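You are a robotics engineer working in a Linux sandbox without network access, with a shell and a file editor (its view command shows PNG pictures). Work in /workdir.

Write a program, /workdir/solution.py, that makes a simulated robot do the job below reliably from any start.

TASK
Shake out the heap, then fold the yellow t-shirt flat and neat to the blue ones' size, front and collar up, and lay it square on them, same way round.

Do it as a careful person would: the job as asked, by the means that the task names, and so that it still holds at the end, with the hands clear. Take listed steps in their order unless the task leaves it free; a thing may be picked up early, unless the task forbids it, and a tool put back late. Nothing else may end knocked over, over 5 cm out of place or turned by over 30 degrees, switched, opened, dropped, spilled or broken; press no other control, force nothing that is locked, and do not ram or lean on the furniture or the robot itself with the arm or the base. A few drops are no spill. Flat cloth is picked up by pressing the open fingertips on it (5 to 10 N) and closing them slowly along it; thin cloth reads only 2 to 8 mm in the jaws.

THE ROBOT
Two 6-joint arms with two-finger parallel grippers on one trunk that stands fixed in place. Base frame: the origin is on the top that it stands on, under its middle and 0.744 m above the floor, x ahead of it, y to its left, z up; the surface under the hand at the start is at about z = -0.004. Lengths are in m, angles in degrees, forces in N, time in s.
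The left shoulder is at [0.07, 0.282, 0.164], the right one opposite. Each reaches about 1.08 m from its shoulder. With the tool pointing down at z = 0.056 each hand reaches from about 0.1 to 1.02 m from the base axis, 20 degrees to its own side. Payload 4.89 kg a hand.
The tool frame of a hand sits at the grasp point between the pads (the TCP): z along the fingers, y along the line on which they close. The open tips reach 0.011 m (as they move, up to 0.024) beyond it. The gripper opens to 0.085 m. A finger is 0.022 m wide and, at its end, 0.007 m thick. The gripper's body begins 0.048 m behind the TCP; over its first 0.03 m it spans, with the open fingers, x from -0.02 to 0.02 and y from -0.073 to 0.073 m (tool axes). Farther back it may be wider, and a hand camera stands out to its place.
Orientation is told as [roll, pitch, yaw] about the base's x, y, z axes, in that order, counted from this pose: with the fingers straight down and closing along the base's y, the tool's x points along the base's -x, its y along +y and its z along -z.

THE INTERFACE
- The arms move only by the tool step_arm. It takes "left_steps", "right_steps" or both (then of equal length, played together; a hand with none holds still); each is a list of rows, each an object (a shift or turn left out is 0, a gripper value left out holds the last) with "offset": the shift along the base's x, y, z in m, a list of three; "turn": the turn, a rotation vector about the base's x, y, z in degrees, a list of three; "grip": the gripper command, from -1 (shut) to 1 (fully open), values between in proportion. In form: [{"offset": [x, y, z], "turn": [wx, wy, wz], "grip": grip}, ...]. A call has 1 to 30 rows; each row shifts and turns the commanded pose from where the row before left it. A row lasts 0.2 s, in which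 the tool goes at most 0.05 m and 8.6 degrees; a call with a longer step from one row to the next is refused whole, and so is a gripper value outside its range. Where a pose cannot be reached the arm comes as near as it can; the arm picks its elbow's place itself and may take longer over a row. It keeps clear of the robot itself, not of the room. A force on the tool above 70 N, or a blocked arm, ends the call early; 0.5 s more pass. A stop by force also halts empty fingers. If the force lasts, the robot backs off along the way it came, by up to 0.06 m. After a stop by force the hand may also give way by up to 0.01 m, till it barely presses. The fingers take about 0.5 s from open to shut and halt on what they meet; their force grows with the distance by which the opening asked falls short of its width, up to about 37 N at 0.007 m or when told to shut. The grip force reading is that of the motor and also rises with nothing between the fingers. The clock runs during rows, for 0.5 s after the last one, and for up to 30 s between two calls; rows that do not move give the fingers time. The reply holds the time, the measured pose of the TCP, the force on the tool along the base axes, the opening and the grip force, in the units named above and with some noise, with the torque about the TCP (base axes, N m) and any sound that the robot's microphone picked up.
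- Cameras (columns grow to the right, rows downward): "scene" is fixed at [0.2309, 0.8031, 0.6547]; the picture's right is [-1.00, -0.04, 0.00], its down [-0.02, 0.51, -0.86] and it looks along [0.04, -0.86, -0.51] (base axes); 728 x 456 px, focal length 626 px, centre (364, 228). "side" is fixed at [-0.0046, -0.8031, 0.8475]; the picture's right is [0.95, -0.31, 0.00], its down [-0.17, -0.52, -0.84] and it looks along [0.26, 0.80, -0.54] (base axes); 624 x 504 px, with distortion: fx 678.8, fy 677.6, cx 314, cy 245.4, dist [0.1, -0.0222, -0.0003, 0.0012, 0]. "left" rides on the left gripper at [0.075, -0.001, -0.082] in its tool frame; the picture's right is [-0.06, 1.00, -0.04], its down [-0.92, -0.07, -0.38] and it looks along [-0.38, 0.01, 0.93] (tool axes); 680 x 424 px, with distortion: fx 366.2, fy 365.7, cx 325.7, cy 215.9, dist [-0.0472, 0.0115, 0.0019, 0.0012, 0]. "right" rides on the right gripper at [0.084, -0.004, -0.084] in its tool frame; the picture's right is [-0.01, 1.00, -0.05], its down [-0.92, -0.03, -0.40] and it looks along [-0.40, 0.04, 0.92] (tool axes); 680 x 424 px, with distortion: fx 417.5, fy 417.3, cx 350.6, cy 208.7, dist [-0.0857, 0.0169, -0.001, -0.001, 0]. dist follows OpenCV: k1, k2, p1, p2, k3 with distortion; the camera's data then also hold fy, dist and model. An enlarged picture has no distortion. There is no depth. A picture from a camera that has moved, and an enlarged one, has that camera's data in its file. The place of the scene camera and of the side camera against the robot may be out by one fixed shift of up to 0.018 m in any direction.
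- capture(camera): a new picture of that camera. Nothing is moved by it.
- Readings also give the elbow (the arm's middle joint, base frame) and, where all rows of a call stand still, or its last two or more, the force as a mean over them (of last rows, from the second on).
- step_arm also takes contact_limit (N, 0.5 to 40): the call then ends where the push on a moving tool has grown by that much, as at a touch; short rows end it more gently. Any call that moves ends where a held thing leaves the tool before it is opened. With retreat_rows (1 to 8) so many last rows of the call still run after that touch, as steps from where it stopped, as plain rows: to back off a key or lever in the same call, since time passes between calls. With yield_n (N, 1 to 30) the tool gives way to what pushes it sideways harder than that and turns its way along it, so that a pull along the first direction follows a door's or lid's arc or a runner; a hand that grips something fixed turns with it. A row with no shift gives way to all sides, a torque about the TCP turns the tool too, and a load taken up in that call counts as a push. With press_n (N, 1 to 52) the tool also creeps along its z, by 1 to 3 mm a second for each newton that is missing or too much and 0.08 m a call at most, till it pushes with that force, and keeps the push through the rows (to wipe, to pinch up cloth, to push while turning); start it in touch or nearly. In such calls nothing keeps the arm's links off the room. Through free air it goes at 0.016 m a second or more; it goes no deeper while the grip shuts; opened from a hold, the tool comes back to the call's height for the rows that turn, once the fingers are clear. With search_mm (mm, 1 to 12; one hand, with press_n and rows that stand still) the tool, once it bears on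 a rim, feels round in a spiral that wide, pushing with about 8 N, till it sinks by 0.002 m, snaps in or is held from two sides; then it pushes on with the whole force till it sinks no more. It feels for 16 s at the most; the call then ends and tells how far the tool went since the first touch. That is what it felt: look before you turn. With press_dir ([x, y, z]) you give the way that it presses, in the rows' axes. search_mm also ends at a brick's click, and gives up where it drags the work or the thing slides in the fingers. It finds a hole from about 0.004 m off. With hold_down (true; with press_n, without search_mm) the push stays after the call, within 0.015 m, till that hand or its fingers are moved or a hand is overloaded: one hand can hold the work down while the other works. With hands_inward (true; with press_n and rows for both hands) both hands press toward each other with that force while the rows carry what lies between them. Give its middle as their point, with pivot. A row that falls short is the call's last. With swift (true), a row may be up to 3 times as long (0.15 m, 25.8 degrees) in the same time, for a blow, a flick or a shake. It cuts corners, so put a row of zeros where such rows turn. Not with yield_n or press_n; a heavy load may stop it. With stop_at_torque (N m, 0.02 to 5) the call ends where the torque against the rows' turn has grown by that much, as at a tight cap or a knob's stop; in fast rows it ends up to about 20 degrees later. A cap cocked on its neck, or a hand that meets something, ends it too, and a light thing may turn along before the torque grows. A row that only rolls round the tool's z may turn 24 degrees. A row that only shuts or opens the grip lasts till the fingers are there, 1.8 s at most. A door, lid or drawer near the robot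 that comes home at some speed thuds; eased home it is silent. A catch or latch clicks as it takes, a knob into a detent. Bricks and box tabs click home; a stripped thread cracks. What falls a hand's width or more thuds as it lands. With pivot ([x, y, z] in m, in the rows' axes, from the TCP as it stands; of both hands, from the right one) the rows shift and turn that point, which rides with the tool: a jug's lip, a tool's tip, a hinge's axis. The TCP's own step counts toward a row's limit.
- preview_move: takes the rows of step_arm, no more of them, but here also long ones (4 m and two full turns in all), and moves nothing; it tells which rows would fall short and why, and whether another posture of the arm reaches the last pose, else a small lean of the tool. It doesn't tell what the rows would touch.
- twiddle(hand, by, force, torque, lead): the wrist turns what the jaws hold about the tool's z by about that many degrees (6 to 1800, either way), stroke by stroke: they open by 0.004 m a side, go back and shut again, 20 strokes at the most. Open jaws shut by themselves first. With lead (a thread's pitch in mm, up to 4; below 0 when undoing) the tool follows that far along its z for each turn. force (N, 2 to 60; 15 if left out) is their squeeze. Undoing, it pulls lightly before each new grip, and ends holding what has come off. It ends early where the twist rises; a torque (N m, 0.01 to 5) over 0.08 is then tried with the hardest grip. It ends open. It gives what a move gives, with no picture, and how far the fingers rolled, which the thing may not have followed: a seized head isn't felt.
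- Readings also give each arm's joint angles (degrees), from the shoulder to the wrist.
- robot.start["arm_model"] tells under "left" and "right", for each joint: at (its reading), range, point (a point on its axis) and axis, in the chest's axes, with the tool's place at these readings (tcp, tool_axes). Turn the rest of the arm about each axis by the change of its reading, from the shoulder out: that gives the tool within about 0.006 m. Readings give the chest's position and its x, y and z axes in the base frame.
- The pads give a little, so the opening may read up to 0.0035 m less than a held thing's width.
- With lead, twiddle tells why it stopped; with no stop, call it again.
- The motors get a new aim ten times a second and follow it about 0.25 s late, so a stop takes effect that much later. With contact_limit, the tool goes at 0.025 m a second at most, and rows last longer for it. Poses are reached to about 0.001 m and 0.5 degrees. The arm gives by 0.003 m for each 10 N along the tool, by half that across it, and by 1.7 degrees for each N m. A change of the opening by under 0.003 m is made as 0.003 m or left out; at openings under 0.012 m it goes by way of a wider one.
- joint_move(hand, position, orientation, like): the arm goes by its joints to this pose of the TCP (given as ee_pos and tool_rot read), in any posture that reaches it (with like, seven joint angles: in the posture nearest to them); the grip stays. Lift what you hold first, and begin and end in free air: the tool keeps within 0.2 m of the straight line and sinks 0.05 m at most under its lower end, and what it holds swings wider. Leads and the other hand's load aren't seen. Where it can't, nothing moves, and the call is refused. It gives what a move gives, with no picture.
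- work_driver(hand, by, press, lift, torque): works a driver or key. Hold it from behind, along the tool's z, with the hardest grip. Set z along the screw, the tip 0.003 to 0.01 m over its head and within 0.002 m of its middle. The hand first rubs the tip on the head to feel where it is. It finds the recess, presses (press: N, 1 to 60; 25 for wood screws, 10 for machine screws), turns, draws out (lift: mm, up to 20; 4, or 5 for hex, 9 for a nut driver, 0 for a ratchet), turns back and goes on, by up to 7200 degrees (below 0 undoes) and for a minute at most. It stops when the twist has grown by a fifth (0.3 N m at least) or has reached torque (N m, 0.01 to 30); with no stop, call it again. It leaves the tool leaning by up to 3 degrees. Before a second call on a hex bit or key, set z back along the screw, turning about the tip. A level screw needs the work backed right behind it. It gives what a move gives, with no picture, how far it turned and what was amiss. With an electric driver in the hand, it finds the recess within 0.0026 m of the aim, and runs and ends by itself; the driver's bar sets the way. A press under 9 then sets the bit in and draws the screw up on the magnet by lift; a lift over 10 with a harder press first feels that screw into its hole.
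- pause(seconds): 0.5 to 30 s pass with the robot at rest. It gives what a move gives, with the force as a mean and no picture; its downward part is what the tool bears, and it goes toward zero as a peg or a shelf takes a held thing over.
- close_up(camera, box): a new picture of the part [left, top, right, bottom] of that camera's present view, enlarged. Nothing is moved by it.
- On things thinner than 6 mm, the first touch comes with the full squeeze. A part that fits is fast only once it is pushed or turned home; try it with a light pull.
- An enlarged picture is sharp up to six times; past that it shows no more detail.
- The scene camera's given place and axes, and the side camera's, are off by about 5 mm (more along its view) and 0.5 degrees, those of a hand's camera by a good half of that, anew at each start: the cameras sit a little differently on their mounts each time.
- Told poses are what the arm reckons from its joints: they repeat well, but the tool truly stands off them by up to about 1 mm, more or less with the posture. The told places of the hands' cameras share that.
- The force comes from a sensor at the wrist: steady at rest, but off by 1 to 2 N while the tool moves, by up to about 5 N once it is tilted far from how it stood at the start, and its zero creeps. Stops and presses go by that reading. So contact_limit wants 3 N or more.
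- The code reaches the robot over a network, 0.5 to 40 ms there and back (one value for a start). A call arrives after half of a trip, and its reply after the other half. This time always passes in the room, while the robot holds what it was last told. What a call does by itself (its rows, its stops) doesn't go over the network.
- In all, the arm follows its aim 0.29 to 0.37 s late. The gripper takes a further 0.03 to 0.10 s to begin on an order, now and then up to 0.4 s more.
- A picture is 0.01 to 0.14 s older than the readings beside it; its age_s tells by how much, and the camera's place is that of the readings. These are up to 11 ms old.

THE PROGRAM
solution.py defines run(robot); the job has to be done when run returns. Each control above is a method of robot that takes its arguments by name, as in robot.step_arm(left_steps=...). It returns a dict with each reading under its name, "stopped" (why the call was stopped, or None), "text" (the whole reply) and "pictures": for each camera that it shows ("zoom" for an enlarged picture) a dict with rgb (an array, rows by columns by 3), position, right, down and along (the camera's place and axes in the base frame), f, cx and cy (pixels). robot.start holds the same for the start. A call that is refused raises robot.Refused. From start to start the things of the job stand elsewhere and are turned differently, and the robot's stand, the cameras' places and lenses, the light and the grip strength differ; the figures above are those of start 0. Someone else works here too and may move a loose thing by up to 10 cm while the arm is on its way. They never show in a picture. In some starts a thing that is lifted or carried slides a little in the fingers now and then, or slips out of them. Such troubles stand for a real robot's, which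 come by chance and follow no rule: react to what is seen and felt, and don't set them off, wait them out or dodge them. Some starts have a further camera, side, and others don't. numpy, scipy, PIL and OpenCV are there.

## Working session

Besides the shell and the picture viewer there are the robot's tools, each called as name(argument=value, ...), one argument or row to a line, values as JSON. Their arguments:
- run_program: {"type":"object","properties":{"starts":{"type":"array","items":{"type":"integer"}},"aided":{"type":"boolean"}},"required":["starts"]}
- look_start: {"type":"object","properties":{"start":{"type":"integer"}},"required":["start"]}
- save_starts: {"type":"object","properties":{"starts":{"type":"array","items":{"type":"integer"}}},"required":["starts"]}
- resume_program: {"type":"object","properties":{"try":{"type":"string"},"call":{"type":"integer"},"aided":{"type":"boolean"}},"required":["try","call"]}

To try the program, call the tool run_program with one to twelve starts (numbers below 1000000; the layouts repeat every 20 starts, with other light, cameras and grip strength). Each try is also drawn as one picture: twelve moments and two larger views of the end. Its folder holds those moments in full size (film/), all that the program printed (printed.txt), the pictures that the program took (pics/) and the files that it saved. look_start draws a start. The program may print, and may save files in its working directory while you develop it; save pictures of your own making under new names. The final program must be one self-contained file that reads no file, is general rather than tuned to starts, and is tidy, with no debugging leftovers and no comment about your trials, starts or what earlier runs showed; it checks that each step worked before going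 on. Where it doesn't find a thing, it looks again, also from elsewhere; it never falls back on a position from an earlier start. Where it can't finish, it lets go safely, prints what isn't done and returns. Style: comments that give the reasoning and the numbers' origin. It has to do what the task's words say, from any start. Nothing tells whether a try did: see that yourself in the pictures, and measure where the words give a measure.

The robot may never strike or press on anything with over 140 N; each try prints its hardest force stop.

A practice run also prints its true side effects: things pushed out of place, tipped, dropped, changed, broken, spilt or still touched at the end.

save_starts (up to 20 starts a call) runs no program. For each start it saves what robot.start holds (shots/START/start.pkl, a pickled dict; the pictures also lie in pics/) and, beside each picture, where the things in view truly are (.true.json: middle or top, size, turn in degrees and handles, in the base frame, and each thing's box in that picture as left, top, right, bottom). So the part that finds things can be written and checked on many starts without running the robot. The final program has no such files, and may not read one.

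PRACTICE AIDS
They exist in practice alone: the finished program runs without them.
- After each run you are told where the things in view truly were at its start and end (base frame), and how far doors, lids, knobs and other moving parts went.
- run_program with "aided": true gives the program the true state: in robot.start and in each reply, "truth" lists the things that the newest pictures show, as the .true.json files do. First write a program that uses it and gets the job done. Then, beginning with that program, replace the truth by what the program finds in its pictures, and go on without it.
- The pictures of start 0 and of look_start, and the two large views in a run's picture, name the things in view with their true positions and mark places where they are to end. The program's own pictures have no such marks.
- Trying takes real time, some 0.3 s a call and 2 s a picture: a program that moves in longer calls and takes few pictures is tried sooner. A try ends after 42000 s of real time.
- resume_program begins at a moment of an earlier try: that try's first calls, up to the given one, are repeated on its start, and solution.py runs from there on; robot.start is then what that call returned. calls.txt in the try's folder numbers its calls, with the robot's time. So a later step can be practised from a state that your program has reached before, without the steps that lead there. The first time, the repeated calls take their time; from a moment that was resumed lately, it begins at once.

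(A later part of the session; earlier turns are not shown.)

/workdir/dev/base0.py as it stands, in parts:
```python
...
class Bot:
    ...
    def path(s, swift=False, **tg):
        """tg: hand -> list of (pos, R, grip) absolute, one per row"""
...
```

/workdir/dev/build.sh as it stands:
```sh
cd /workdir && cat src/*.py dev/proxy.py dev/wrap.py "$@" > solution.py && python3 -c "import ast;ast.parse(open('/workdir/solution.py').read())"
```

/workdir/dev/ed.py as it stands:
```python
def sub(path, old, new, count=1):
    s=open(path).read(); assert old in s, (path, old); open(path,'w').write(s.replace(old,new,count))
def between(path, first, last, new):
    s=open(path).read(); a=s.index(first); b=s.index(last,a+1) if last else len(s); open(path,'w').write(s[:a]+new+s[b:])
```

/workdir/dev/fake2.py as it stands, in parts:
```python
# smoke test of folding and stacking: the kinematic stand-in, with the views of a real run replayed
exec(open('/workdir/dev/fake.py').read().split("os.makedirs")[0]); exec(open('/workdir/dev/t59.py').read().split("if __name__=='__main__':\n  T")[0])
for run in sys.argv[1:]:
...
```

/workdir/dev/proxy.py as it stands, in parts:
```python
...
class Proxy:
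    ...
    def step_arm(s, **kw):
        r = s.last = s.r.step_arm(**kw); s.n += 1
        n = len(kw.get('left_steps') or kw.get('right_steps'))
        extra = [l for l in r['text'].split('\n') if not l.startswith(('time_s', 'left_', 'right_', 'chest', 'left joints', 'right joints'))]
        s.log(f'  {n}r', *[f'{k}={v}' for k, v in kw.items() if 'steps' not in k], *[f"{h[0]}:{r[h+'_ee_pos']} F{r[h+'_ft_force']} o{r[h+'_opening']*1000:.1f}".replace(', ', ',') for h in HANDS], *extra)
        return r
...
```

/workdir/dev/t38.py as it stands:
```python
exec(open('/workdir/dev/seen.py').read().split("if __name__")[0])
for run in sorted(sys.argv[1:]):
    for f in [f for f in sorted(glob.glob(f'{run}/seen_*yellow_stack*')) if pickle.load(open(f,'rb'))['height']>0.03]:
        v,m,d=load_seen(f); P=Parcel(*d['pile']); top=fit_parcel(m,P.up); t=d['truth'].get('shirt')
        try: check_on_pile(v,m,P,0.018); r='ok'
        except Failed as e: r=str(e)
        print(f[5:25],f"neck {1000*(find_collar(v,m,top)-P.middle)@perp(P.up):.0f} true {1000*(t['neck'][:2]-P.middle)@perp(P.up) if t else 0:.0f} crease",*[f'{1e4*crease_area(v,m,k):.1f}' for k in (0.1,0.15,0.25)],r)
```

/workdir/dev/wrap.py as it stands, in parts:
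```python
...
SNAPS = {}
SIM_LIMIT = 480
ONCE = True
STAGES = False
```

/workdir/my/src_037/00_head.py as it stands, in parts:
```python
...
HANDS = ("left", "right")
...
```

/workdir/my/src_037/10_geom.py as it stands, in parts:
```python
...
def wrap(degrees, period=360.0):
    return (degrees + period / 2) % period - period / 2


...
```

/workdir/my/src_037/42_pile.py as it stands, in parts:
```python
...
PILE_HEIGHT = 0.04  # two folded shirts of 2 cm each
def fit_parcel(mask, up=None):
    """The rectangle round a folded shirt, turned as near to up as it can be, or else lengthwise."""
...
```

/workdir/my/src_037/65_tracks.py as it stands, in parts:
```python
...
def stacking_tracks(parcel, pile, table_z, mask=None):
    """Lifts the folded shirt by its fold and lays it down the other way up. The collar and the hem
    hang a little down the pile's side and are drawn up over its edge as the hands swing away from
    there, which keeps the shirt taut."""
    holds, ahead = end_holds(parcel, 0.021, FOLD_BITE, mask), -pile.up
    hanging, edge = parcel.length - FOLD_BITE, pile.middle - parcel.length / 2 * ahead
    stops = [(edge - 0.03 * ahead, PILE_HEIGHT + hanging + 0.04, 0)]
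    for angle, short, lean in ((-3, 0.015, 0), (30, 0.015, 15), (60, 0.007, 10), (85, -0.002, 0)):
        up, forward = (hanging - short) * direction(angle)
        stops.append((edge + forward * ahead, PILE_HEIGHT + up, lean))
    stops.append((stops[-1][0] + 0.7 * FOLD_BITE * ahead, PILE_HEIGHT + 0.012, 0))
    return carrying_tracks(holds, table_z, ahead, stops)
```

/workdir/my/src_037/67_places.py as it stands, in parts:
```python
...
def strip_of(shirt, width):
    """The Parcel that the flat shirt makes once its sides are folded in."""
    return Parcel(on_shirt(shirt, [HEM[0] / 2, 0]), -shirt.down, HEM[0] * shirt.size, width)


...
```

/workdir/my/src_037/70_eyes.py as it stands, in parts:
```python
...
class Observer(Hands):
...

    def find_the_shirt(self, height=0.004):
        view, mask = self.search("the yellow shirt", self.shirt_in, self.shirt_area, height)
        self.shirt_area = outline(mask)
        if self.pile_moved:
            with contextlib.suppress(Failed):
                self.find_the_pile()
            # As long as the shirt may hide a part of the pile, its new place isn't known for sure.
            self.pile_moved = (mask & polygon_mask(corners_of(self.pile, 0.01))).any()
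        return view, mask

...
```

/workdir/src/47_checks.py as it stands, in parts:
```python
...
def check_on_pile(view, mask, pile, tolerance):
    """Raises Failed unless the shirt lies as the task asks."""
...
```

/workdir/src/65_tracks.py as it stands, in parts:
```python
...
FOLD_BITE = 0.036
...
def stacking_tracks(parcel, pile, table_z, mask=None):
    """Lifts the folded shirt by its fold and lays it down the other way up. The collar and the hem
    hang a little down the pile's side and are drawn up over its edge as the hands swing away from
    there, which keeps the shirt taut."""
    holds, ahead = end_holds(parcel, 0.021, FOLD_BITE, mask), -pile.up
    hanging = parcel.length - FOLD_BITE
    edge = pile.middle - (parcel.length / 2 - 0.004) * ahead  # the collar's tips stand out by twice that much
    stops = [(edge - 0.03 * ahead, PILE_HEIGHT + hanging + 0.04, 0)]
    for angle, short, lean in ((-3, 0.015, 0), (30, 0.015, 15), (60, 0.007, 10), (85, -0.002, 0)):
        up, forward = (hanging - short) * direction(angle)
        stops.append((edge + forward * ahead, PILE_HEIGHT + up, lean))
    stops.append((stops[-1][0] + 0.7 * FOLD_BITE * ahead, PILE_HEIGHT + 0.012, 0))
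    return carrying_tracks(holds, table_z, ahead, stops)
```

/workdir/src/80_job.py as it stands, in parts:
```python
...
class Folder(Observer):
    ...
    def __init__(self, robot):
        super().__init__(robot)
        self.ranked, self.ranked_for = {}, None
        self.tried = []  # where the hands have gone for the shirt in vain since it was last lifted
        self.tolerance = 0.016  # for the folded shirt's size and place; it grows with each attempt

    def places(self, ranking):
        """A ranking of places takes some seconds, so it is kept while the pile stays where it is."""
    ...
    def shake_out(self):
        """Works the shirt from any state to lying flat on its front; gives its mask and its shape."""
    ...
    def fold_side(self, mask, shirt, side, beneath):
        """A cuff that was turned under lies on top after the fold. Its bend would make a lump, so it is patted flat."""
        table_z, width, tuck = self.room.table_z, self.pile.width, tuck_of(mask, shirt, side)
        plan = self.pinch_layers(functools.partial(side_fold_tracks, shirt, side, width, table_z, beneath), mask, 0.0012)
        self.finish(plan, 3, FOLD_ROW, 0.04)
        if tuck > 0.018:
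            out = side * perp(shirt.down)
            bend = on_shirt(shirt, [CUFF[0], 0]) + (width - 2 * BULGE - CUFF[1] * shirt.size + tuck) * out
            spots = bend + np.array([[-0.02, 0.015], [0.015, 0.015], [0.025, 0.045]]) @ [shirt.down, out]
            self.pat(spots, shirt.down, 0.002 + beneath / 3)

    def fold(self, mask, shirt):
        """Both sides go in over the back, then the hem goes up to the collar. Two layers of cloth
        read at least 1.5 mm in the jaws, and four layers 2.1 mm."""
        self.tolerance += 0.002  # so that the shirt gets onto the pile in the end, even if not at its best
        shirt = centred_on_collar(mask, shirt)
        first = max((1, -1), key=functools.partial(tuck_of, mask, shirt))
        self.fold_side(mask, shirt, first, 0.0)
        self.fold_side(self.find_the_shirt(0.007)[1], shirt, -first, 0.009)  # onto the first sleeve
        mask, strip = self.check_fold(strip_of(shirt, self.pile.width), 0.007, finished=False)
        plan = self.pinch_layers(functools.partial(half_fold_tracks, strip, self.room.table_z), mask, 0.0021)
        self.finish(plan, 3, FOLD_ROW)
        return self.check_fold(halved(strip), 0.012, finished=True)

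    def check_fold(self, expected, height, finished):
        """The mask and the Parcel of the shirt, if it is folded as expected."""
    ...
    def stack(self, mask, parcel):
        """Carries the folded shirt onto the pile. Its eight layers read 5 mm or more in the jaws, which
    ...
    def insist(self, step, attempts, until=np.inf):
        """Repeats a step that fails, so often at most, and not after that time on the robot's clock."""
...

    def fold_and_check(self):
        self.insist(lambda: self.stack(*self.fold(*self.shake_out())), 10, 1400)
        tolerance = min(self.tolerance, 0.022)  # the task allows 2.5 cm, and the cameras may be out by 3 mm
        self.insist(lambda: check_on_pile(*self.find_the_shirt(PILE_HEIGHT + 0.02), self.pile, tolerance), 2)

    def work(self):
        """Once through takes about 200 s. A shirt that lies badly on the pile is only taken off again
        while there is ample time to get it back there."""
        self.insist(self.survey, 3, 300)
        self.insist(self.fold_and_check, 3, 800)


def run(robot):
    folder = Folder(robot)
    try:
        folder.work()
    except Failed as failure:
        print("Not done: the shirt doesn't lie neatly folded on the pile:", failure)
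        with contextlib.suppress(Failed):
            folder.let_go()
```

```bash
cd /workdir && for r in runs/037_*; do awk '/>> stack/{s=1} s&&/>> free_the/{p=1;s=0} p{print} p&&/pinch True/{p=0}' $r/log.txt | grep -E 'draw_out|pinch|5r l|3r l|1r l' | cut -c1-150 | sed "s/^/${r: -3} /"; done | head -120
```

```text
168 [ 2706  471.0 #215] >> draw_out [0.0, 0.0] 0.04
168 [ 2720  476.4 #217]   3r l:[0.4418,-0.1836,0.0605] F[0.0,-0.5,1.4] o60.3 r:[0.0625,-0.821,0.5544] F[-0.1,0.3,0.4] o85.2
168 [ 2734  477.2 #218]   1r l:[0.4419,-0.1835,0.059] F[-0.1,-0.8,1.8] o60.3 r:[0.0625,-0.821,0.5544] F[-0.4,0.0,-0.2] o85.2
168 [ 2746  478.0 #219]   1r l:[0.4417,-0.1837,0.058] F[-0.2,-1.1,1.6] o60.3 r:[0.0625,-0.821,0.5544] F[-0.1,0.4,0.2] o85.2
168 [ 2774  479.6 #220]   5r l:[0.4468,-0.2103,0.0614] F[-0.2,-0.5,0.6] o0.0 r:[0.0625,-0.821,0.5544] F[-0.3,0.5,0.0] o85.2
168 [ 2806  482.0 #222] == pinch False cpu 0.1
168 [ 2806  482.0 #222] !! draw_out Missed()
168 [ 2810  484.0 #224]   cap left draw_out [[0.468, -0.209, 0.033], [0.54, -0.262, 0.037], [0.453, -0.302, 0.036], [0.425, -0.257, 0.041]] [0.507, -0.228
168 [ 2811  484.0 #224] >> draw_out [0.0, 0.0] 0.04
168 [ 2819  488.2 #226]   3r l:[0.4445,-0.1853,0.0604] F[-0.4,0.1,0.4] o72.3 r:[0.0625,-0.821,0.5544] F[-0.1,0.1,0.3] o85.2
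168 [ 2827  489.0 #227]   1r l:[0.4446,-0.1851,0.0584] F[0.3,-0.8,0.6] o72.3 r:[0.0625,-0.821,0.5544] F[-0.1,0.7,0.4] o85.2
168 [ 2837  489.8 #228]   1r l:[0.4448,-0.1851,0.0574] F[0.1,-0.5,0.6] o72.3 r:[0.0625,-0.821,0.5544] F[-0.1,0.4,0.3] o85.2
168 [ 2866  491.4 #229]   5r l:[0.4474,-0.2192,0.0612] F[0.0,0.2,1.0] o1.5 r:[0.0625,-0.821,0.5544] F[0.0,0.4,0.0] o85.2
168 [ 2866  491.4 #229] == pinch True cpu 0.0
169 [ 1585  285.7 #134] >> draw_out [0.0, 0.0] 0.04
169 [ 1597  291.3 #136]   3r l:[0.453,0.352,0.3983] F[-0.6,0.4,0.1] o85.3 r:[0.3303,-0.3793,0.0609] F[-0.1,-0.4,0.3] o60.5
169 [ 1609  292.1 #137]   1r l:[0.453,0.3519,0.3983] F[-0.4,0.2,0.4] o85.3 r:[0.3305,-0.3793,0.0601] F[0.2,-0.3,0.4] o60.5
169 [ 1620  293.0 #138]   1r l:[0.453,0.352,0.3983] F[-0.3,0.5,-0.1] o85.3 r:[0.3304,-0.3794,0.0581] F[0.2,-0.5,0.5] o60.5
169 [ 1644  294.6 #139]   5r l:[0.453,0.352,0.3983] F[-0.5,0.7,0.1] o85.3 r:[0.3458,-0.3557,0.0615] F[-0.2,-0.6,0.0] o0.5
169 [ 1675  297.0 #141] == pinch False cpu 0.1
169 [ 1675  297.0 #141] !! draw_out Missed()
169 [ 1677  299.0 #143]   cap right draw_out [[0.501, -0.179, 0.05], [0.515, -0.297, 0.039], [0.421, -0.218, 0.045], [0.457, -0.278, 0.044]] [0.514, -0.25
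169 [ 1678  299.0 #143] >> draw_out [0.0, 0.0] 0.04
169 [ 1689  304.0 #145]   3r l:[0.4535,0.4907,0.3989] F[-0.2,0.1,-0.2] o85.3 r:[0.3228,-0.3605,0.0615] F[0.2,0.0,0.0] o72.5
169 [ 1697  304.8 #146]   1r l:[0.4535,0.4907,0.3989] F[-0.3,-0.2,0.1] o85.3 r:[0.3231,-0.3606,0.0602] F[0.0,-0.7,0.4] o72.5
169 [ 1709  305.6 #147]   1r l:[0.4535,0.4907,0.3989] F[-0.2,0.1,0.1] o85.3 r:[0.3233,-0.3606,0.0585] F[0.1,-0.2,-0.1] o72.5
169 [ 1744  307.3 #148]   5r l:[0.4535,0.4907,0.3989] F[-0.4,-0.1,0.0] o85.3 r:[0.3407,-0.3318,0.0622] F[-0.2,-0.7,0.0] o4.5
169 [ 1744  307.3 #148] == pinch True cpu 0.0
171 [ 2031  344.2 #172] >> draw_out [0.0, 0.0] 0.04
171 [ 2045  350.0 #174]   3r l:[0.4544,-0.1249,0.0622] F[0.9,-0.5,-0.4] o60.4 r:[0.0601,-0.9182,0.5522] F[1.2,-0.4,0.0] o85.1
171 [ 2059  350.8 #175]   1r l:[0.4543,-0.1246,0.0603] F[0.7,0.1,-0.2] o60.4 r:[0.0601,-0.9182,0.5522] F[0.6,-0.5,0.1] o85.1
171 [ 2072  351.7 #176]   1r l:[0.4544,-0.1246,0.059] F[0.9,-0.1,-0.3] o60.4 r:[0.0601,-0.9182,0.5522] F[1.0,-0.4,0.0] o85.1
171 [ 2106  353.4 #177]   5r l:[0.4707,-0.1469,0.0625] F[0.7,0.7,-1.0] o0.0 r:[0.0601,-0.9182,0.5522] F[0.8,-0.7,0.1] o85.1
171 [ 2143  355.9 #179] == pinch False cpu 0.1
171 [ 2143  355.9 #179] !! draw_out Missed()
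171 [ 2145  357.6 #181]   cap left draw_out [[0.636, -0.209, 0.044], [0.618, -0.281, 0.044], [0.562, -0.159, 0.044], [0.561, -0.159, 0.051]] [0.648, -0.25
171 [ 2146  357.6 #181] >> draw_out [0.0, 0.0] 0.04
171 [ 2156  361.0 #183]   3r l:[0.4614,-0.113,0.0613] F[1.0,-0.9,-0.4] o72.6 r:[0.0601,-0.9182,0.5522] F[0.9,-0.4,0.3] o85.1
171 [ 2168  361.9 #184]   1r l:[0.4615,-0.1129,0.0603] F[0.7,-1.0,-0.7] o72.6 r:[0.0601,-0.9182,0.5522] F[1.1,-0.4,0.2] o85.1
171 [ 2179  362.8 #185]   1r l:[0.4616,-0.1127,0.0589] F[0.2,-0.5,-0.8] o72.6 r:[0.0601,-0.9182,0.5522] F[1.0,-0.7,0.3] o85.1
171 [ 2207  364.4 #186]   5r l:[0.4781,-0.143,0.0627] F[0.3,0.6,-1.0] o0.0 r:[0.0601,-0.9182,0.5522] F[0.7,-0.3,-0.3] o85.1
171 [ 2237  366.9 #188] == pinch False cpu 0.1
171 [ 2237  366.9 #188] !! draw_out Missed()
171 [ 2239  368.8 #190]   cap left draw_out [[0.635, -0.208, 0.044], [0.619, -0.281, 0.044], [0.562, -0.159, 0.044], [0.561, -0.159, 0.051]] [0.648, -0.25
171 [ 2239  368.8 #190] >> draw_out [0.0, 0.0] 0.04
171 [ 2249  373.0 #192]   3r l:[0.4176,-0.2803,0.0613] F[0.7,-0.4,-0.8] o60.0 r:[0.0601,-0.9182,0.5522] F[0.9,-0.4,0.2] o85.1
171 [ 2260  373.8 #193]   1r l:[0.4174,-0.2803,0.0603] F[1.0,-0.4,-0.7] o60.0 r:[0.0601,-0.9182,0.5522] F[0.8,-0.4,0.4] o85.1
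171 [ 2272  374.7 #194]   1r l:[0.4175,-0.2804,0.0586] F[1.0,-0.3,-0.5] o60.0 r:[0.0601,-0.9182,0.5522] F[0.9,-0.7,0.5] o85.1
171 [ 2296  376.4 #195]   5r l:[0.441,-0.2645,0.062] F[0.4,-0.8,-1.2] o0.0 r:[0.0602,-0.9182,0.5522] F[0.8,-0.7,0.2] o85.1
171 [ 2326  378.9 #197] == pinch False cpu 0.1
171 [ 2326  378.9 #197] !! draw_out Missed()
171 [ 2332  382.6 #199]   cap right draw_out [[0.634, -0.209, 0.044], [0.618, -0.281, 0.044], [0.561, -0.159, 0.044], [0.56, -0.16, 0.051]] [0.646, -0.253
171 [ 2332  382.6 #199] >> draw_out [0.0, 0.0] 0.04
171 [ 2351  388.5 #201]   3r l:[0.4222,-0.2742,0.0611] F[0.9,-0.3,-1.0] o73.0 r:[0.3171,-0.7252,0.5511] F[0.7,-0.4,0.2] o85.1
171 [ 2360  389.4 #202]   1r l:[0.4221,-0.2744,0.0601] F[1.0,0.0,-1.0] o73.0 r:[0.3171,-0.7252,0.5512] F[0.8,-0.5,0.1] o85.1
171 [ 2368  390.2 #203]   1r l:[0.4222,-0.2745,0.0579] F[0.8,-0.6,-0.1] o73.0 r:[0.3171,-0.7252,0.5511] F[0.6,-0.7,0.1] o85.1
171 [ 2398  391.9 #204]   5r l:[0.4497,-0.2552,0.0622] F[0.3,-0.7,-0.5] o2.3 r:[0.3171,-0.7251,0.5511] F[1.1,-0.4,0.3] o85.1
171 [ 2398  391.9 #204] == pinch True cpu 0.1
175 [ 2477  375.6 #185] >> draw_out [0.0, 0.0] 0.04
175 [ 2490  380.0 #187]   3r l:[0.5528,-0.204,0.0656] F[0.4,0.4,1.0] o60.4 r:[0.3184,-0.7255,0.5503] F[0.3,0.8,-0.2] o85.2
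175 [ 2503  380.9 #188]   1r l:[0.5529,-0.2039,0.0644] F[0.3,0.4,1.1] o60.4 r:[0.3184,-0.7255,0.5503] F[0.4,0.8,-0.3] o85.2
175 [ 2517  381.8 #189]   1r l:[0.5527,-0.2039,0.0629] F[0.5,0.2,1.3] o60.4 r:[0.3184,-0.7254,0.5503] F[0.3,0.8,-0.3] o85.2
175 [ 2543  383.6 #190]   5r l:[0.5293,-0.2201,0.0666] F[0.8,0.8,-0.2] o0.0 r:[0.3184,-0.7255,0.5503] F[0.4,0.8,-0.3] o85.2
175 [ 2577  386.2 #192] == pinch False cpu 0.1
175 [ 2577  386.2 #192] !! draw_out Missed()
175 [ 2579  388.5 #194]   cap right draw_out [[0.425, -0.172, 0.046], [0.509, -0.201, 0.037], [0.425, -0.24, 0.043], [0.428, -0.286, 0.05]] [0.501, -0.181
175 [ 2580  388.5 #194] >> draw_out [0.0, 0.0] 0.04
175 [ 2593  393.2 #196]   3r l:[0.3007,-0.312,0.066] F[0.5,0.5,1.3] o60.4 r:[0.0614,-0.919,0.5506] F[0.4,0.4,-0.3] o85.2
175 [ 2609  394.1 #197]   1r l:[0.3005,-0.3121,0.0644] F[0.3,0.4,1.5] o60.4 r:[0.0614,-0.919,0.5506] F[0.5,0.3,-0.4] o85.2
175 [ 2622  395.0 #198]   1r l:[0.3006,-0.312,0.0629] F[0.4,0.4,1.4] o60.4 r:[0.0614,-0.919,0.5506] F[0.4,0.4,-0.5] o85.2
175 [ 2645  396.7 #199]   5r l:[0.3285,-0.3093,0.0667] F[-0.1,0.5,0.1] o0.0 r:[0.0614,-0.919,0.5506] F[0.3,0.5,-0.5] o85.2
175 [ 2673  399.4 #201] == pinch False cpu 0.1
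175 [ 2673  399.4 #201] !! draw_out Missed()
175 [ 2676  402.5 #203]   cap right draw_out [[0.424, -0.172, 0.047], [0.51, -0.201, 0.038], [0.424, -0.24, 0.043], [0.426, -0.287, 0.05]] [0.497, -0.18, 
175 [ 2676  402.5 #203] >> draw_out [0.0, 0.0] 0.04
175 [ 2702  409.9 #205]   3r l:[0.3132,-0.3145,0.0652] F[0.3,0.4,1.1] o72.0 r:[0.0616,-0.8197,0.4009] F[0.3,0.5,0.1] o85.2
175 [ 2713  410.8 #206]   1r l:[0.3131,-0.3143,0.064] F[0.4,0.4,1.4] o72.0 r:[0.0616,-0.8197,0.4009] F[0.2,0.4,-0.1] o85.2
175 [ 2728  411.7 #207]   1r l:[0.3131,-0.3147,0.0629] F[0.4,0.6,1.6] o72.0 r:[0.0616,-0.8197,0.4009] F[0.3,0.6,0.0] o85.2
175 [ 2760  413.4 #208]   5r l:[0.3456,-0.3041,0.0659] F[-0.4,0.2,0.6] o0.0 r:[0.0616,-0.8197,0.4009] F[0.2,0.3,0.1] o85.2
175 [ 2795  416.1 #210] == pinch False cpu 0.1
175 [ 2795  416.1 #210] !! draw_out Missed()
175 [ 2798  419.6 #212]   cap right draw_out [[0.421, -0.172, 0.046], [0.511, -0.201, 0.038], [0.423, -0.24, 0.043], [0.425, -0.288, 0.05]] [0.489, -0.18,
175 [ 2799  419.6 #212] >> draw_out [0.0, 0.0] 0.04
175 [ 2811  424.1 #214]   3r l:[0.0603,0.1207,0.2486] F[0.5,0.0,0.3] o72.0 r:[0.457,-0.4014,0.066] F[0.4,0.6,0.8] o60.4
175 [ 2822  425.0 #215]   1r l:[0.0603,0.1207,0.2486] F[0.5,0.0,0.2] o72.0 r:[0.4569,-0.4014,0.0646] F[0.3,0.1,0.7] o60.4
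175 [ 2834  425.9 #216]   1r l:[0.0603,0.1207,0.2486] F[0.5,0.0,0.3] o72.0 r:[0.4569,-0.4014,0.0632] F[0.2,0.3,1.2] o60.4
175 [ 2861  427.6 #217]   5r l:[0.0603,0.1207,0.2486] F[0.3,0.0,0.3] o72.0 r:[0.4463,-0.3757,0.0665] F[0.0,0.0,-0.1] o0.0
175 [ 2889  430.3 #219] == pinch False cpu 0.1
175 [ 2889  430.3 #219] !! draw_out Missed()
175 [ 2891  432.2 #221]   cap right draw_out [[0.421, -0.173, 0.047], [0.512, -0.201, 0.037], [0.423, -0.241, 0.043], [0.425, -0.289, 0.05]] [0.491, -0.18
175 [ 2892  432.2 #221] >> draw_out [0.0, 0.0] 0.04
175 [ 2900  436.3 #223]   3r l:[0.4541,0.3508,0.2485] F[-0.1,0.5,0.5] o72.0 r:[0.4565,-0.3957,0.0655] F[0.1,0.7,0.1] o72.4
175 [ 2911  437.2 #224]   1r l:[0.4541,0.3508,0.2485] F[-0.1,0.4,0.5] o72.0 r:[0.4564,-0.396,0.0646] F[0.2,0.4,0.3] o72.4
175 [ 2923  438.1 #225]   1r l:[0.4541,0.3508,0.2485] F[-0.1,0.3,0.6] o72.0 r:[0.4566,-0.3959,0.0625] F[-0.3,0.9,0.5] o72.4
175 [ 2962  439.9 #226]   5r l:[0.4541,0.3508,0.2485] F[0.1,0.4,0.5] o72.0 r:[0.4421,-0.3653,0.0665] F[0.6,-0.3,0.6] o1.6
175 [ 2962  439.9 #226] == pinch True cpu 0.0
178 [ 1659  298.4 #135] >> draw_out [0.0, 0.0] 0.04
178 [ 1673  305.5 #137]   3r l:[0.1616,0.7005,0.5496] F[-0.3,-0.6,0.0] o84.7 r:[0.192,-0.0982,0.0617] F[-0.1,-0.7,0.9] o60.0
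178 [ 1688  306.4 #138]   1r l:[0.1616,0.7005,0.5495] F[-0.3,-0.5,-0.2] o84.7 r:[0.1919,-0.0984,0.0606] F[0.0,-0.7,0.5] o60.0
178 [ 1704  307.3 #139]   1r l:[0.1616,0.7005,0.5496] F[-0.4,-0.6,0.0] o84.7 r:[0.1918,-0.0983,0.0586] F[-0.1,-0.6,0.7] o60.0
178 [ 1732  309.0 #140]   5r l:[0.1616,0.7005,0.5496] F[-0.4,-0.5,-0.1] o84.7 r:[0.2091,-0.1205,0.063] F[-0.4,0.0,-0.1] o0.0
178 [ 1774  311.6 #142] == pinch False cpu 0.2
178 [ 1774  311.6 #142] !! draw_out Missed()
178 [ 1776  313.7 #144]   cap right draw_out [[0.394, -0.154, 0.045], [0.415, -0.25, 0.038], [0.328, -0.137, 0.046], [0.317, -0.17, 0.044]] [0.416, -0.201
178 [ 1777  313.7 #144] >> draw_out [0.0, 0.0] 0.04
178 [ 1823  323.6 #146]   3r l:[0.2013,-0.2743,0.0625] F[-0.5,-0.4,0.9] o60.0 r:[0.0601,-0.8217,0.2492] F[-0.1,-0.6,-0.5] o85.1
178 [ 1842  324.5 #147]   1r l:[0.2013,-0.2742,0.0604] F[-0.5,-0.5,0.8] o60.0 r:[0.0601,-0.8217,0.2492] F[-0.1,-0.8,-0.3] o85.1
178 [ 1861  325.4 #148]   1r l:[0.2011,-0.2742,0.0596] F[-0.5,-0.2,0.7] o60.0 r:[0.0601,-0.8217,0.2492] F[-0.1,-0.7,0.0] o85.1
178 [ 1894  327.1 #149]   5r l:[0.2187,-0.2532,0.0631] F[-0.8,-0.3,-0.2] o0.0 r:[0.0601,-0.8217,0.2492] F[0.0,-0.6,-0.4] o85.1
178 [ 1936  329.7 #151] == pinch False cpu 0.1
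178 [ 1936  329.7 #151] !! draw_out Missed()
178 [ 1940  333.9 #153]   cap right draw_out [[0.393, -0.155, 0.045], [0.414, -0.251, 0.039], [0.327, -0.138, 0.047], [0.316, -0.171, 0.044]] [0.414, -0.2
178 [ 1941  333.9 #153] >> draw_out [0.0, 0.0] 0.04
178 [ 1959  339.8 #155]   3r l:[0.1616,0.7016,0.5485] F[-0.3,-0.6,0.3] o60.0 r:[0.2064,-0.1086,0.0633] F[0.1,-1.1,0.7] o72.6
178 [ 1978  340.7 #156]   1r l:[0.1616,0.7015,0.5485] F[-0.4,-0.6,0.4] o60.0 r:[0.2066,-0.1085,0.0619] F[-0.1,-0.7,0.6] o72.6
178 [ 1998  341.6 #157]   1r l:[0.1616,0.7015,0.5485] F[-0.4,-0.7,0.4] o60.0 r:[0.2066,-0.1085,0.0609] F[0.2,-0.7,0.6] o72.6
178 [ 2054  344.0 #158]   5r l:[0.1616,0.7015,0.5485] F[-0.4,-0.6,0.3] o60.0 r:[0.2319,-0.1311,0.0641] F[-0.7,-0.2,0.2] o4.2
178 [ 2054  344.0 #158] == pinch True cpu 0.1
184 [ 2694  445.0 #204] >> draw_out [0.0, 0.0] 0.04
184 [ 2707  450.6 #206]   3r l:[0.351,-0.1769,0.0603] F[0.2,0.0,0.5] o60.3 r:[0.0594,-0.9205,0.5519] F[0.6,-0.6,-1.0] o84.7
```

```bash
cd /workdir && cat > /tmp/e4.py <<'EOF'
import sys; sys.path.insert(0,'/workdir/dev')
from ed import *
sub('src/65_tracks.py','''    hanging = parcel.length - FOLD_BITE
    edge = pile.middle - (parcel.length / 2 - 0.004) * ahead  # the collar's tips stand out by twice that much
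''','''    hanging, edge = parcel.length - FOLD_BITE, pile.middle - parcel.length / 2 * ahead
''')
sub('src/70_eyes.py','''    def find_the_shirt(self, height=0.004):
''','''    def find_the_shirt(self, height=0.004):
        """A View and the shirt's mask in it, true for a rim at this height over what the shirt lies on."""
        if self.shirt_area is not None and np.linalg.norm(self.shirt_area.mean(0) - self.pile.middle) < 0.05:
            height += PILE_HEIGHT
''')
sub('src/80_job.py','''        self.tolerance = 0.016  # for the folded shirt's size and place; it grows with each attempt
''','''        self.tolerance = 0.016  # for the folded shirt's size and place; it grows with each attempt
        self.trim = 0.0  # how much narrower than the pile it is folded, after it has come out too wide
''')
sub('src/80_job.py','table_z, width, tuck = self.room.table_z, self.pile.width, tuck_of','table_z, width, tuck = self.room.table_z, self.pile.width - self.trim, tuck_of')
sub('src/80_job.py','self.check_fold(strip_of(shirt, self.pile.width), 0.007','self.check_fold(strip_of(shirt, self.pile.width - self.trim), 0.007')
between('src/80_job.py','    def fold_and_check(self)','def run(robot)','''    def fold_and_check(self):
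        def look():
            view, mask = self.find_the_shirt(0.02)
            excess = fit_parcel(mask, self.pile.up).width - self.pile.width
            self.trim = np.clip(self.trim + excess / 5, -0.004, 0.012)  # only a part of it would come again
            # The task allows 2.5 cm, and the cameras may be out by 3 mm.
            check_on_pile(view, mask, self.pile, min(self.tolerance, 0.022))

        self.insist(lambda: self.stack(*self.fold(*self.shake_out())), 10, 2400)
        self.insist(look, 2)

    def work(self):
        """Once through takes about 300 s. A shirt that lies badly on the pile is only taken off again
        while there is ample time to get it back there."""
        self.insist(self.survey, 3, 300)
        self.insist(self.fold_and_check, 6, 1500)


''')
sub('dev/proxy.py',"F{r[h+'_ft_force']} o{r[h+'_opening']*1000:.1f}\".replace(', ', ',') for h in HANDS], *extra)","F{r[h+'_ft_force']} o{r[h+'_opening']*1000:.1f}\".replace(', ', ',') for h in HANDS], *extra, 'R' + str([r[h+'_tool_rot'] for h in HANDS]).replace(' ', ''))")
sub('dev/wrap.py','SIM_LIMIT = 480\nONCE = True','SIM_LIMIT = 4000\nONCE = False')
EOF
python3 /tmp/e4.py; sh dev/build.sh dev/res.py && timeout 500 python3 dev/fake2.py runs/036_start140 2>&1 | tail -15; grep -E '>>|ready_to|!!' runs/040_start201/log.txt | cut -c1-150;  grep -E '>>|ready_to|!!' runs/040_start208/log.txt | cut -c1-150
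```

```text
runs/036_start140 72 ['l0.0', 'l0.0', 'r3.4', 'r1.0']
[   24   16.3 #12] >> calibrate left [0.028, 0.167]
[   30   21.8 #16] >> calibrate right [0.028, 0.167]
[   36   27.8 #20] >> free_the_hands
[   43   31.7 #22] >> draw_out [0.0, 0.0] 0.04
[  253   53.7 #33] >> draw_out [0.5, 0.866] 0.028
[  379   71.8 #42] >> spread_by_ends [0.5, 0.866]
[  602  103.9 #53] == ready_to_fold False cpu 0.0
[  602  103.9 #53] >> lay_flat [[0.308, 0.115], [0.677, 0.736], 0.948, '<(168,)>', '<(168,)>'] False True
[  980  158.9 #66] == ready_to_fold False cpu 0.2
[  980  158.9 #66] >> lay_flat [[0.456, 0.28], [-0.842, -0.54], 0.982, '<(168,)>', '<(168,)>'] True True
[  981  158.9 #66] >> lay_flat [[0.456, 0.28], [-0.842, -0.54], 0.982, '<(168,)>', '<(168,)>'] False True
[ 1171  181.2 #76] == ready_to_fold False cpu 0.0
[ 1171  181.2 #76] >> lay_flat [[0.468, 0.265], [-0.871, -0.491], 0.973, '<(168,)>', '<(168,)>'] True True
[ 1172  181.2 #76] >> lay_flat [[0.468, 0.265], [-0.871, -0.491], 0.973, '<(168,)>', '<(168,)>'] False True
[ 1374  205.0 #88] == ready_to_fold True cpu 0.1
[ 1374  205.0 #88] >> fold [[0.47, 0.261], [-0.864, -0.503], 0.983, '<(168,)>', '<(168,)>']
[ 1732  266.2 #115] !! folded_square Failed("the folded shirt isn't smooth")
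[ 1735  268.7 #117] >> stack [[0.392, 0.214], [0.857, 0.515], 0.21, 0.191]
[ 2082  304.3 #132] !! folded_square Failed('the folded shirt measures 0.210 by 0.199 m, not 0.210 by 0.175 m')
[ 2082  304.3 #132] !! check_on_pile Failed('the folded shirt measures 0.210 by 0.199 m, not 0.210 by 0.175 m')
[ 2084  306.2 #134] !! folded_square Failed('the folded shirt measures 0.211 by 0.205 m, not 0.210 by 0.175 m')
[ 2084  306.2 #134] !! check_on_pile Failed('the folded shirt measures 0.211 by 0.205 m, not 0.210 by 0.175 m')
[   30   20.8 #14] >> calibrate left [0.143, -0.191]
[   37   27.8 #18] >> calibrate right [0.143, -0.191]
[   43   33.7 #22] >> free_the_hands
[   45   35.0 #24] >> draw_out [0.0, 0.0] 0.04
[  242   56.7 #33] >> draw_out [0.259, 0.966] 0.028
[  387   77.7 #42] >> spread_by_ends [0.966, 0.259]
[  585  113.5 #52] == ready_to_fold False cpu 0.0
[  585  113.5 #52] >> lay_flat [[0.352, -0.119], [-0.16, 0.987], 0.961, '<(168,)>', '<(168,)>'] False True
[  917  165.0 #64] == ready_to_fold False cpu 0.0
[  917  165.0 #64] >> lay_flat [[0.366, -0.182], [-0.364, 0.931], 0.981, '<(168,)>', '<(168,)>'] True True
[ 1146  194.4 #75] == ready_to_fold False cpu 0.1
[ 1146  194.4 #75] >> lay_flat [[0.386, -0.206], [-0.344, 0.939], 0.979, '<(168,)>', '<(168,)>'] False True
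[ 1146  194.4 #75] >> lay_flat [[0.386, -0.206], [-0.344, 0.939], 0.979, '<(168,)>', '<(168,)>'] True True
[ 1375  220.9 #86] == ready_to_fold False cpu 0.0
[ 1375  220.9 #86] >> lay_flat [[0.386, -0.204], [-0.39, 0.921], 0.991, '<(168,)>', '<(168,)>'] False True
[ 1375  220.9 #86] >> lay_flat [[0.386, -0.204], [-0.39, 0.921], 0.991, '<(168,)>', '<(168,)>'] True True
[ 1544  247.2 #97] == ready_to_fold True cpu 0.1
[ 1544  247.2 #97] >> fold [[0.366, -0.197], [-0.332, 0.943], 0.983, '<(168,)>', '<(168,)>']
[ 1954  317.7 #130] >> stack [[0.338, -0.101], [0.391, -0.921], 0.212, 0.172]
```

run_program(
  starts=[220,221,224,227,229,230,231,233,235,236,237,238],
)

```text
start 220: the program ran to its end; ended at 240 s after 110 calls; force stops 0; side effects: none; picture: runs/041_start220/film.png
truly, at the start (base frame, m): yellow t-shirt middle [0.184, 0.101, 0.026], its own corners (two of the hem, then the upper outer ends) [[0.154, 0.086, 0.004], [0.18, 0.083, -0.003], [0.253, 0.024, -0.003], [0.144, 0.197, -0.003]], the middle of its top edge [0.225, 0.124, -0.002], 22% lying open; folded blue t-shirt middle [0.311, -0.333, 0.026]; folded blue t-shirt middle [0.306, -0.326, 0.006]
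truly, at the end (base frame, m): yellow t-shirt middle [0.291, -0.336, 0.048], its own corners (two of the hem, then the upper outer ends) [[0.389, -0.344, 0.044], [0.355, -0.414, 0.046], [0.338, -0.293, 0.048], [0.292, -0.362, 0.046]], the middle of its top edge [0.401, -0.371, 0.039], 27% lying open; folded blue t-shirt middle [0.311, -0.333, 0.024]; folded blue t-shirt middle [0.306, -0.326, 0.005]

start 221: the program ran to its end; ended at 402 s after 169 calls; force stops 0; side effects: none; picture: runs/041_start221/film.png
truly, at the start (base frame, m): yellow t-shirt middle [0.038, 0.154, 0.025], its own corners (two of the hem, then the upper outer ends) [[0.013, 0.132, 0.003], [0.039, 0.135, -0.004], [0.125, 0.096, -0.005], [-0.024, 0.237, -0.004]], the middle of its top edge [0.073, 0.186, -0.004], 22% lying open; folded blue t-shirt middle [0.368, -0.078, 0.024]; folded blue t-shirt middle [0.366, -0.07, 0.004]
truly, at the end (base frame, m): yellow t-shirt middle [0.353, -0.069, 0.047], its own corners (two of the hem, then the upper outer ends) [[0.481, -0.073, 0.046], [0.422, -0.17, 0.042], [0.325, -0.116, 0.06], [0.369, -0.086, 0.038]], the middle of its top edge [0.451, -0.117, 0.046], 27% lying open; folded blue t-shirt middle [0.368, -0.078, 0.023]; folded blue t-shirt middle [0.366, -0.07, 0.004]

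start 224: the program ran to its end; ended at 914 s after 406 calls; force stops 0; side effects: none; picture: runs/041_start224/film.png
truly, at the start (base frame, m): yellow t-shirt middle [0.178, -0.03, 0.023], its own corners (two of the hem, then the upper outer ends) [[0.146, -0.041, 0.001], [0.172, -0.048, -0.006], [0.236, -0.117, -0.007], [0.152, 0.07, -0.006]], the middle of its top edge [0.222, -0.013, -0.006], 21% lying open; folded blue t-shirt middle [0.289, -0.276, 0.022]; folded blue t-shirt middle [0.282, -0.272, 0.002]
truly, at the end (base frame, m): yellow t-shirt middle [0.274, -0.278, 0.043], its own corners (two of the hem, then the upper outer ends) [[0.363, -0.199, 0.04], [0.378, -0.277, 0.037], [0.299, -0.265, 0.043], [0.295, -0.277, 0.04]], the middle of its top edge [0.381, -0.257, 0.034], 24% lying open; folded blue t-shirt middle [0.289, -0.276, 0.02]; folded blue t-shirt middle [0.282, -0.272, 0.001]
Trying again: the collar isn't in the middle
Trying again: the collar isn't in the middle
Trying again: the folded shirt measures 0.180 by 0.169 m, not 0.209 by 0.174 m
Trying again: the folded shirt measures 0.185 by 0.167 m, not 0.209 by 0.174 m

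start 227: the program ran to its end; ended at 235 s after 105 calls; force stops 0; side effects: none; picture: runs/041_start227/film.png
truly, at the start (base frame, m): yellow t-shirt middle [0.163, -0.066, 0.026], its own corners (two of the hem, then the upper outer ends) [[0.131, -0.074, 0.004], [0.156, -0.083, -0.003], [0.213, -0.157, -0.004], [0.147, 0.036, -0.003]], the middle of its top edge [0.209, -0.053, -0.003], 21% lying open; folded blue t-shirt middle [0.372, -0.418, 0.025]; folded blue t-shirt middle [0.366, -0.411, 0.005]
truly, at the end (base frame, m): yellow t-shirt middle [0.361, -0.415, 0.046], its own corners (two of the hem, then the upper outer ends) [[0.476, -0.383, 0.044], [0.443, -0.481, 0.042], [0.386, -0.428, 0.044], [0.382, -0.466, 0.045]], the middle of its top edge [0.48, -0.441, 0.037], 28% lying open; folded blue t-shirt middle [0.372, -0.418, 0.024]; folded blue t-shirt middle [0.367, -0.411, 0.005]

start 229: the program ran to its end; ended at 251 s after 109 calls; force stops 0; side effects: none; picture: runs/041_start229/film.png
truly, at the start (base frame, m): yellow t-shirt middle [0.232, 0.018, 0.025], its own corners (two of the hem, then the upper outer ends) [[0.198, 0.013, 0.002], [0.223, 0.002, -0.004], [0.274, -0.077, -0.005], [0.222, 0.122, -0.004]], the middle of its top edge [0.278, 0.028, -0.004], 21% lying open; folded blue t-shirt middle [0.405, -0.255, 0.024]; folded blue t-shirt middle [0.398, -0.251, 0.004]
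truly, at the end (base frame, m): yellow t-shirt middle [0.4, -0.25, 0.047], its own corners (two of the hem, then the upper outer ends) [[0.474, -0.175, 0.04], [0.491, -0.269, 0.041], [0.436, -0.281, 0.045], [0.409, -0.251, 0.038]], the middle of its top edge [0.51, -0.221, 0.038], 28% lying open; folded blue t-shirt middle [0.405, -0.256, 0.023]; folded blue t-shirt middle [0.398, -0.251, 0.004]

start 230: the program ran to its end; ended at 389 s after 178 calls; force stops 0; side effects: none; picture: runs/041_start230/film.png
truly, at the start (base frame, m): yellow t-shirt middle [0.19, -0.127, 0.03], its own corners (two of the hem, then the upper outer ends) [[0.163, -0.149, 0.008], [0.19, -0.147, 0.001], [0.273, -0.189, 0.001], [0.131, -0.042, 0.001]], the middle of its top edge [0.225, -0.097, 0.001], 22% lying open; folded blue t-shirt middle [0.365, -0.433, 0.03]; folded blue t-shirt middle [0.361, -0.425, 0.01]
truly, at the end (base frame, m): yellow t-shirt middle [0.353, -0.429, 0.052], its own corners (two of the hem, then the upper outer ends) [[0.456, -0.446, 0.05], [0.432, -0.509, 0.042], [0.345, -0.496, 0.049], [0.359, -0.409, 0.05]], the middle of its top edge [0.453, -0.477, 0.043], 25% lying open; folded blue t-shirt middle [0.364, -0.433, 0.029]; folded blue t-shirt middle [0.361, -0.425, 0.009]

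start 231: the program ran to its end; ended at 265 s after 122 calls; force stops 0; side effects: none; picture: runs/041_start231/film.png
truly, at the start (base frame, m): yellow t-shirt middle [0.17, 0.018, 0.025], its own corners (two of the hem, then the upper outer ends) [[0.143, -0.002, 0.003], [0.169, -0.001, -0.004], [0.251, -0.048, -0.004], [0.116, 0.106, -0.004]], the middle of its top edge [0.207, 0.047, -0.004], 21% lying open; folded blue t-shirt middle [0.544, -0.222, 0.025]; folded blue t-shirt middle [0.539, -0.215, 0.005]
truly, at the end (base frame, m): yellow t-shirt middle [0.532, -0.213, 0.047], its own corners (two of the hem, then the upper outer ends) [[0.629, -0.211, 0.043], [0.618, -0.25, 0.049], [0.571, -0.168, 0.044], [0.572, -0.215, 0.046]], the middle of its top edge [0.638, -0.246, 0.039], 25% lying open; folded blue t-shirt middle [0.544, -0.222, 0.024]; folded blue t-shirt middle [0.539, -0.215, 0.004]

start 233: the program ran to its end; ended at 266 s after 119 calls; force stops 0; side effects: none; picture: runs/041_start233/film.png
truly, at the start (base frame, m): yellow t-shirt middle [0.271, 0.159, 0.025], its own corners (two of the hem, then the upper outer ends) [[0.239, 0.148, 0.003], [0.265, 0.141, -0.004], [0.33, 0.073, -0.004], [0.243, 0.259, -0.004]], the middle of its top edge [0.314, 0.177, -0.004], 22% lying open; folded blue t-shirt middle [0.326, -0.265, 0.025]
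truly, at the end (base frame, m): yellow t-shirt middle [0.319, -0.264, 0.046], its own corners (two of the hem, then the upper outer ends) [[0.427, -0.283, 0.04], [0.394, -0.326, 0.043], [0.365, -0.312, 0.048], [0.341, -0.252, 0.047]], the middle of its top edge [0.423, -0.298, 0.038], 24% lying open; folded blue t-shirt middle [0.326, -0.265, 0.024]; folded blue t-shirt middle [0.322, -0.258, 0.004]

start 235: the program ran to its end; ended at 258 s after 126 calls; force stops 0; side effects: none; picture: runs/041_start235/film.png
truly, at the start (base frame, m): yellow t-shirt middle [0.26, 0.025, 0.029], its own corners (two of the hem, then the upper outer ends) [[0.229, 0.013, 0.007], [0.254, 0.007, 0.0], [0.32, -0.061, 0.0], [0.232, 0.125, 0.0]], the middle of its top edge [0.304, 0.042, 0.0], 21% lying open; folded blue t-shirt middle [0.438, -0.263, 0.029]; folded blue t-shirt middle [0.43, -0.265, 0.008]
truly, at the end (base frame, m): yellow t-shirt middle [0.431, -0.269, 0.05], its own corners (two of the hem, then the upper outer ends) [[0.451, -0.154, 0.045], [0.509, -0.193, 0.044], [0.48, -0.241, 0.048], [0.41, -0.221, 0.047]], the middle of its top edge [0.486, -0.175, 0.045], 25% lying open; folded blue t-shirt middle [0.438, -0.263, 0.028]; folded blue t-shirt middle [0.43, -0.265, 0.008]

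start 236: the program ran to its end; ended at 295 s after 127 calls; force stops 0; side effects: none; picture: runs/041_start236/film.png
truly, at the start (base frame, m): yellow t-shirt middle [0.156, 0.129, 0.025], its own corners (two of the hem, then the upper outer ends) [[0.123, 0.134, 0.003], [0.142, 0.116, -0.004], [0.164, 0.025, -0.004], [0.182, 0.229, -0.003]], the middle of its top edge [0.202, 0.122, -0.003], 22% lying open; folded blue t-shirt middle [0.203, -0.209, 0.025]; folded blue t-shirt middle [0.21, -0.204, 0.005]
truly, at the end (base frame, m): yellow t-shirt middle [0.201, -0.203, 0.047], its own corners (two of the hem, then the upper outer ends) [[0.212, -0.302, 0.051], [0.161, -0.3, 0.041], [0.187, -0.239, 0.05], [0.188, -0.215, 0.043]], the middle of its top edge [0.18, -0.311, 0.037], 25% lying open; folded blue t-shirt middle [0.203, -0.209, 0.024]; folded blue t-shirt middle [0.21, -0.204, 0.005]

start 237: the program ran to its end; ended at 255 s after 108 calls; force stops 0; side effects: none; picture: runs/041_start237/film.png
truly, at the start (base frame, m): yellow t-shirt middle [0.258, -0.002, 0.028], its own corners (two of the hem, then the upper outer ends) [[0.225, -0.006, 0.006], [0.248, -0.018, -0.001], [0.297, -0.099, -0.001], [0.254, 0.102, -0.001]], the middle of its top edge [0.305, 0.005, -0.001], 21% lying open; folded blue t-shirt middle [0.322, -0.343, 0.027]; folded blue t-shirt middle [0.318, -0.335, 0.007]
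truly, at the end (base frame, m): yellow t-shirt middle [0.31, -0.343, 0.049], its own corners (two of the hem, then the upper outer ends) [[0.424, -0.347, 0.048], [0.373, -0.415, 0.057], [0.337, -0.303, 0.048], [0.306, -0.395, 0.05]], the middle of its top edge [0.413, -0.388, 0.04], 26% lying open; folded blue t-shirt middle [0.322, -0.343, 0.026]; folded blue t-shirt middle [0.319, -0.335, 0.007]

start 238: the program ran to its end; ended at 429 s after 200 calls; force stops 0; side effects: none; picture: runs/041_start238/film.png
truly, at the start (base frame, m): yellow t-shirt middle [0.141, 0.123, 0.026], its own corners (two of the hem, then the upper outer ends) [[0.107, 0.122, 0.004], [0.129, 0.107, -0.003], [0.168, 0.022, -0.003], [0.147, 0.226, -0.003]], the middle of its top edge [0.188, 0.125, -0.003], 21% lying open; folded blue t-shirt middle [0.311, -0.188, 0.026]; folded blue t-shirt middle [0.305, -0.182, 0.005]
truly, at the end (base frame, m): yellow t-shirt middle [0.305, -0.186, 0.048], its own corners (two of the hem, then the upper outer ends) [[0.422, -0.113, 0.041], [0.396, -0.214, 0.042], [0.34, -0.119, 0.05], [0.331, -0.248, 0.052]], the middle of its top edge [0.413, -0.198, 0.038], 26% lying open; folded blue t-shirt middle [0.311, -0.189, 0.024]; folded blue t-shirt middle [0.305, -0.182, 0.005]
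Trying again: the folded shirt measures 0.220 by 0.194 m, not 0.209 by 0.174 m
Trying again: the folded shirt measures 0.224 by 0.192 m, not 0.209 by 0.174 m
```

```bash
cd /workdir; cp -r src my/src_041; python3 dev/t38.py runs/041_*; python3 dev/ends.py runs/041_*
```

```text
041_start220/seen_10 neck -17 true 0 crease 13.6 6.0 0.6 ok
041_start221/seen_16 neck 16 true 0 crease 34.4 18.6 4.7 ok
041_start224/seen_17 neck -24 true 0 crease 38.6 19.3 5.4 the collar isn't in the middle
041_start224/seen_17 neck -22 true 0 crease 34.2 16.3 4.7 the collar isn't in the middle
041_start224/seen_27 neck 10 true 0 crease 44.0 25.9 4.8 the folded shirt measures 0.180 by 0.169 m, not 0.209 by 0.174 m
041_start224/seen_28 neck 11 true 0 crease 34.2 18.0 1.2 the folded shirt measures 0.185 by 0.167 m, not 0.209 by 0.174 m
041_start224/seen_40 neck -9 true 0 crease 25.4 14.9 7.2 ok
041_start227/seen_10 neck -3 true 0 crease 26.4 8.7 0.8 ok
041_start229/seen_10 neck 9 true 0 crease 17.3 5.2 1.2 ok
041_start230/seen_17 neck -13 true 0 crease 25.3 12.7 0.0 ok
041_start231/seen_11 neck -1 true 0 crease 14.5 3.5 0.0 ok
041_start233/seen_11 neck 5 true 0 crease 10.1 2.5 0.0 ok
041_start235/seen_12 neck -2 true 0 crease 30.7 16.0 4.0 ok
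041_start236/seen_12 neck -5 true 0 crease 27.3 13.2 1.0 ok
041_start237/seen_10 neck -12 true 0 crease 26.8 9.8 3.8 ok
041_start238/seen_10 neck 37 true 0 crease 23.0 14.8 6.8 the folded shirt measures 0.220 by 0.194 m, not 0.209 by 0.174 m
041_start238/seen_10 neck 34 true 0 crease 18.7 8.2 1.8 the folded shirt measures 0.224 by 0.192 m, not 0.209 by 0.174 m
041_start238/seen_19 neck -6 true 0 crease 10.5 0.7 0.0 ok
041_start220/seen_106_ mid [-0.004 -0.009] turn -2.0 dsize [0.009 0.007] corner 0.017 fill 0.96 print [-0.144 -0.004]
041_start221/seen_165_ mid [-0.007  0.002] turn 4.0 dsize [0.003 0.018] corner 0.018 fill 0.91 print [-0.155 -0.022]
041_start224/seen_402_ mid [-0.002 -0.003] turn 3.5 dsize [-0.005 -0.006] corner 0.013 fill 0.92 print [-0.142 -0.024]
041_start227/seen_101_ mid [ 0.004 -0.002] turn -2.0 dsize [0.011 0.015] corner 0.013 fill 0.95 print [-0.15  -0.002]
041_start229/seen_105_ mid [0.006 0.006] turn 0.5 dsize [0.012 0.01 ] corner 0.012 fill 0.95 print [-0.132 -0.01 ]
041_start230/seen_174_ mid [-0.003 -0.006] turn -2.0 dsize [ 0.001 -0.002] corner 0.01 fill 0.96 print [-0.141 -0.011]
041_start231/seen_118_ mid [-0.002  0.002] turn -0.5 dsize [ 0.006 -0.003] corner 0.005 fill 0.94 print [-0.138 -0.007]
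041_start233/seen_115_ mid [ 0.005 -0.004] turn -0.5 dsize [ 0.002 -0.011] corner 0.01 fill 0.96 print [-0.132 -0.006]
041_start235/seen_122_ mid [0.001 0.002] turn 1.5 dsize [-0.001 -0.001] corner 0.005 fill 0.94 print [-0.145 -0.014]
041_start236/seen_123_ mid [ 0.003 -0.004] turn 1.5 dsize [ 0.005 -0.002] corner 0.008 fill 0.94 print [-0.144 -0.011]
041_start237/seen_104_ mid [ 0.005 -0.007] turn -1.5 dsize [0.002 0.007] corner 0.013 fill 0.94 print [-0.142 -0.006]
041_start238/seen_196_ mid [0.006 0.003] turn 1.0 dsize [0.013 0.014] corner 0.014 fill 0.93 print [-0.157 -0.019]
```

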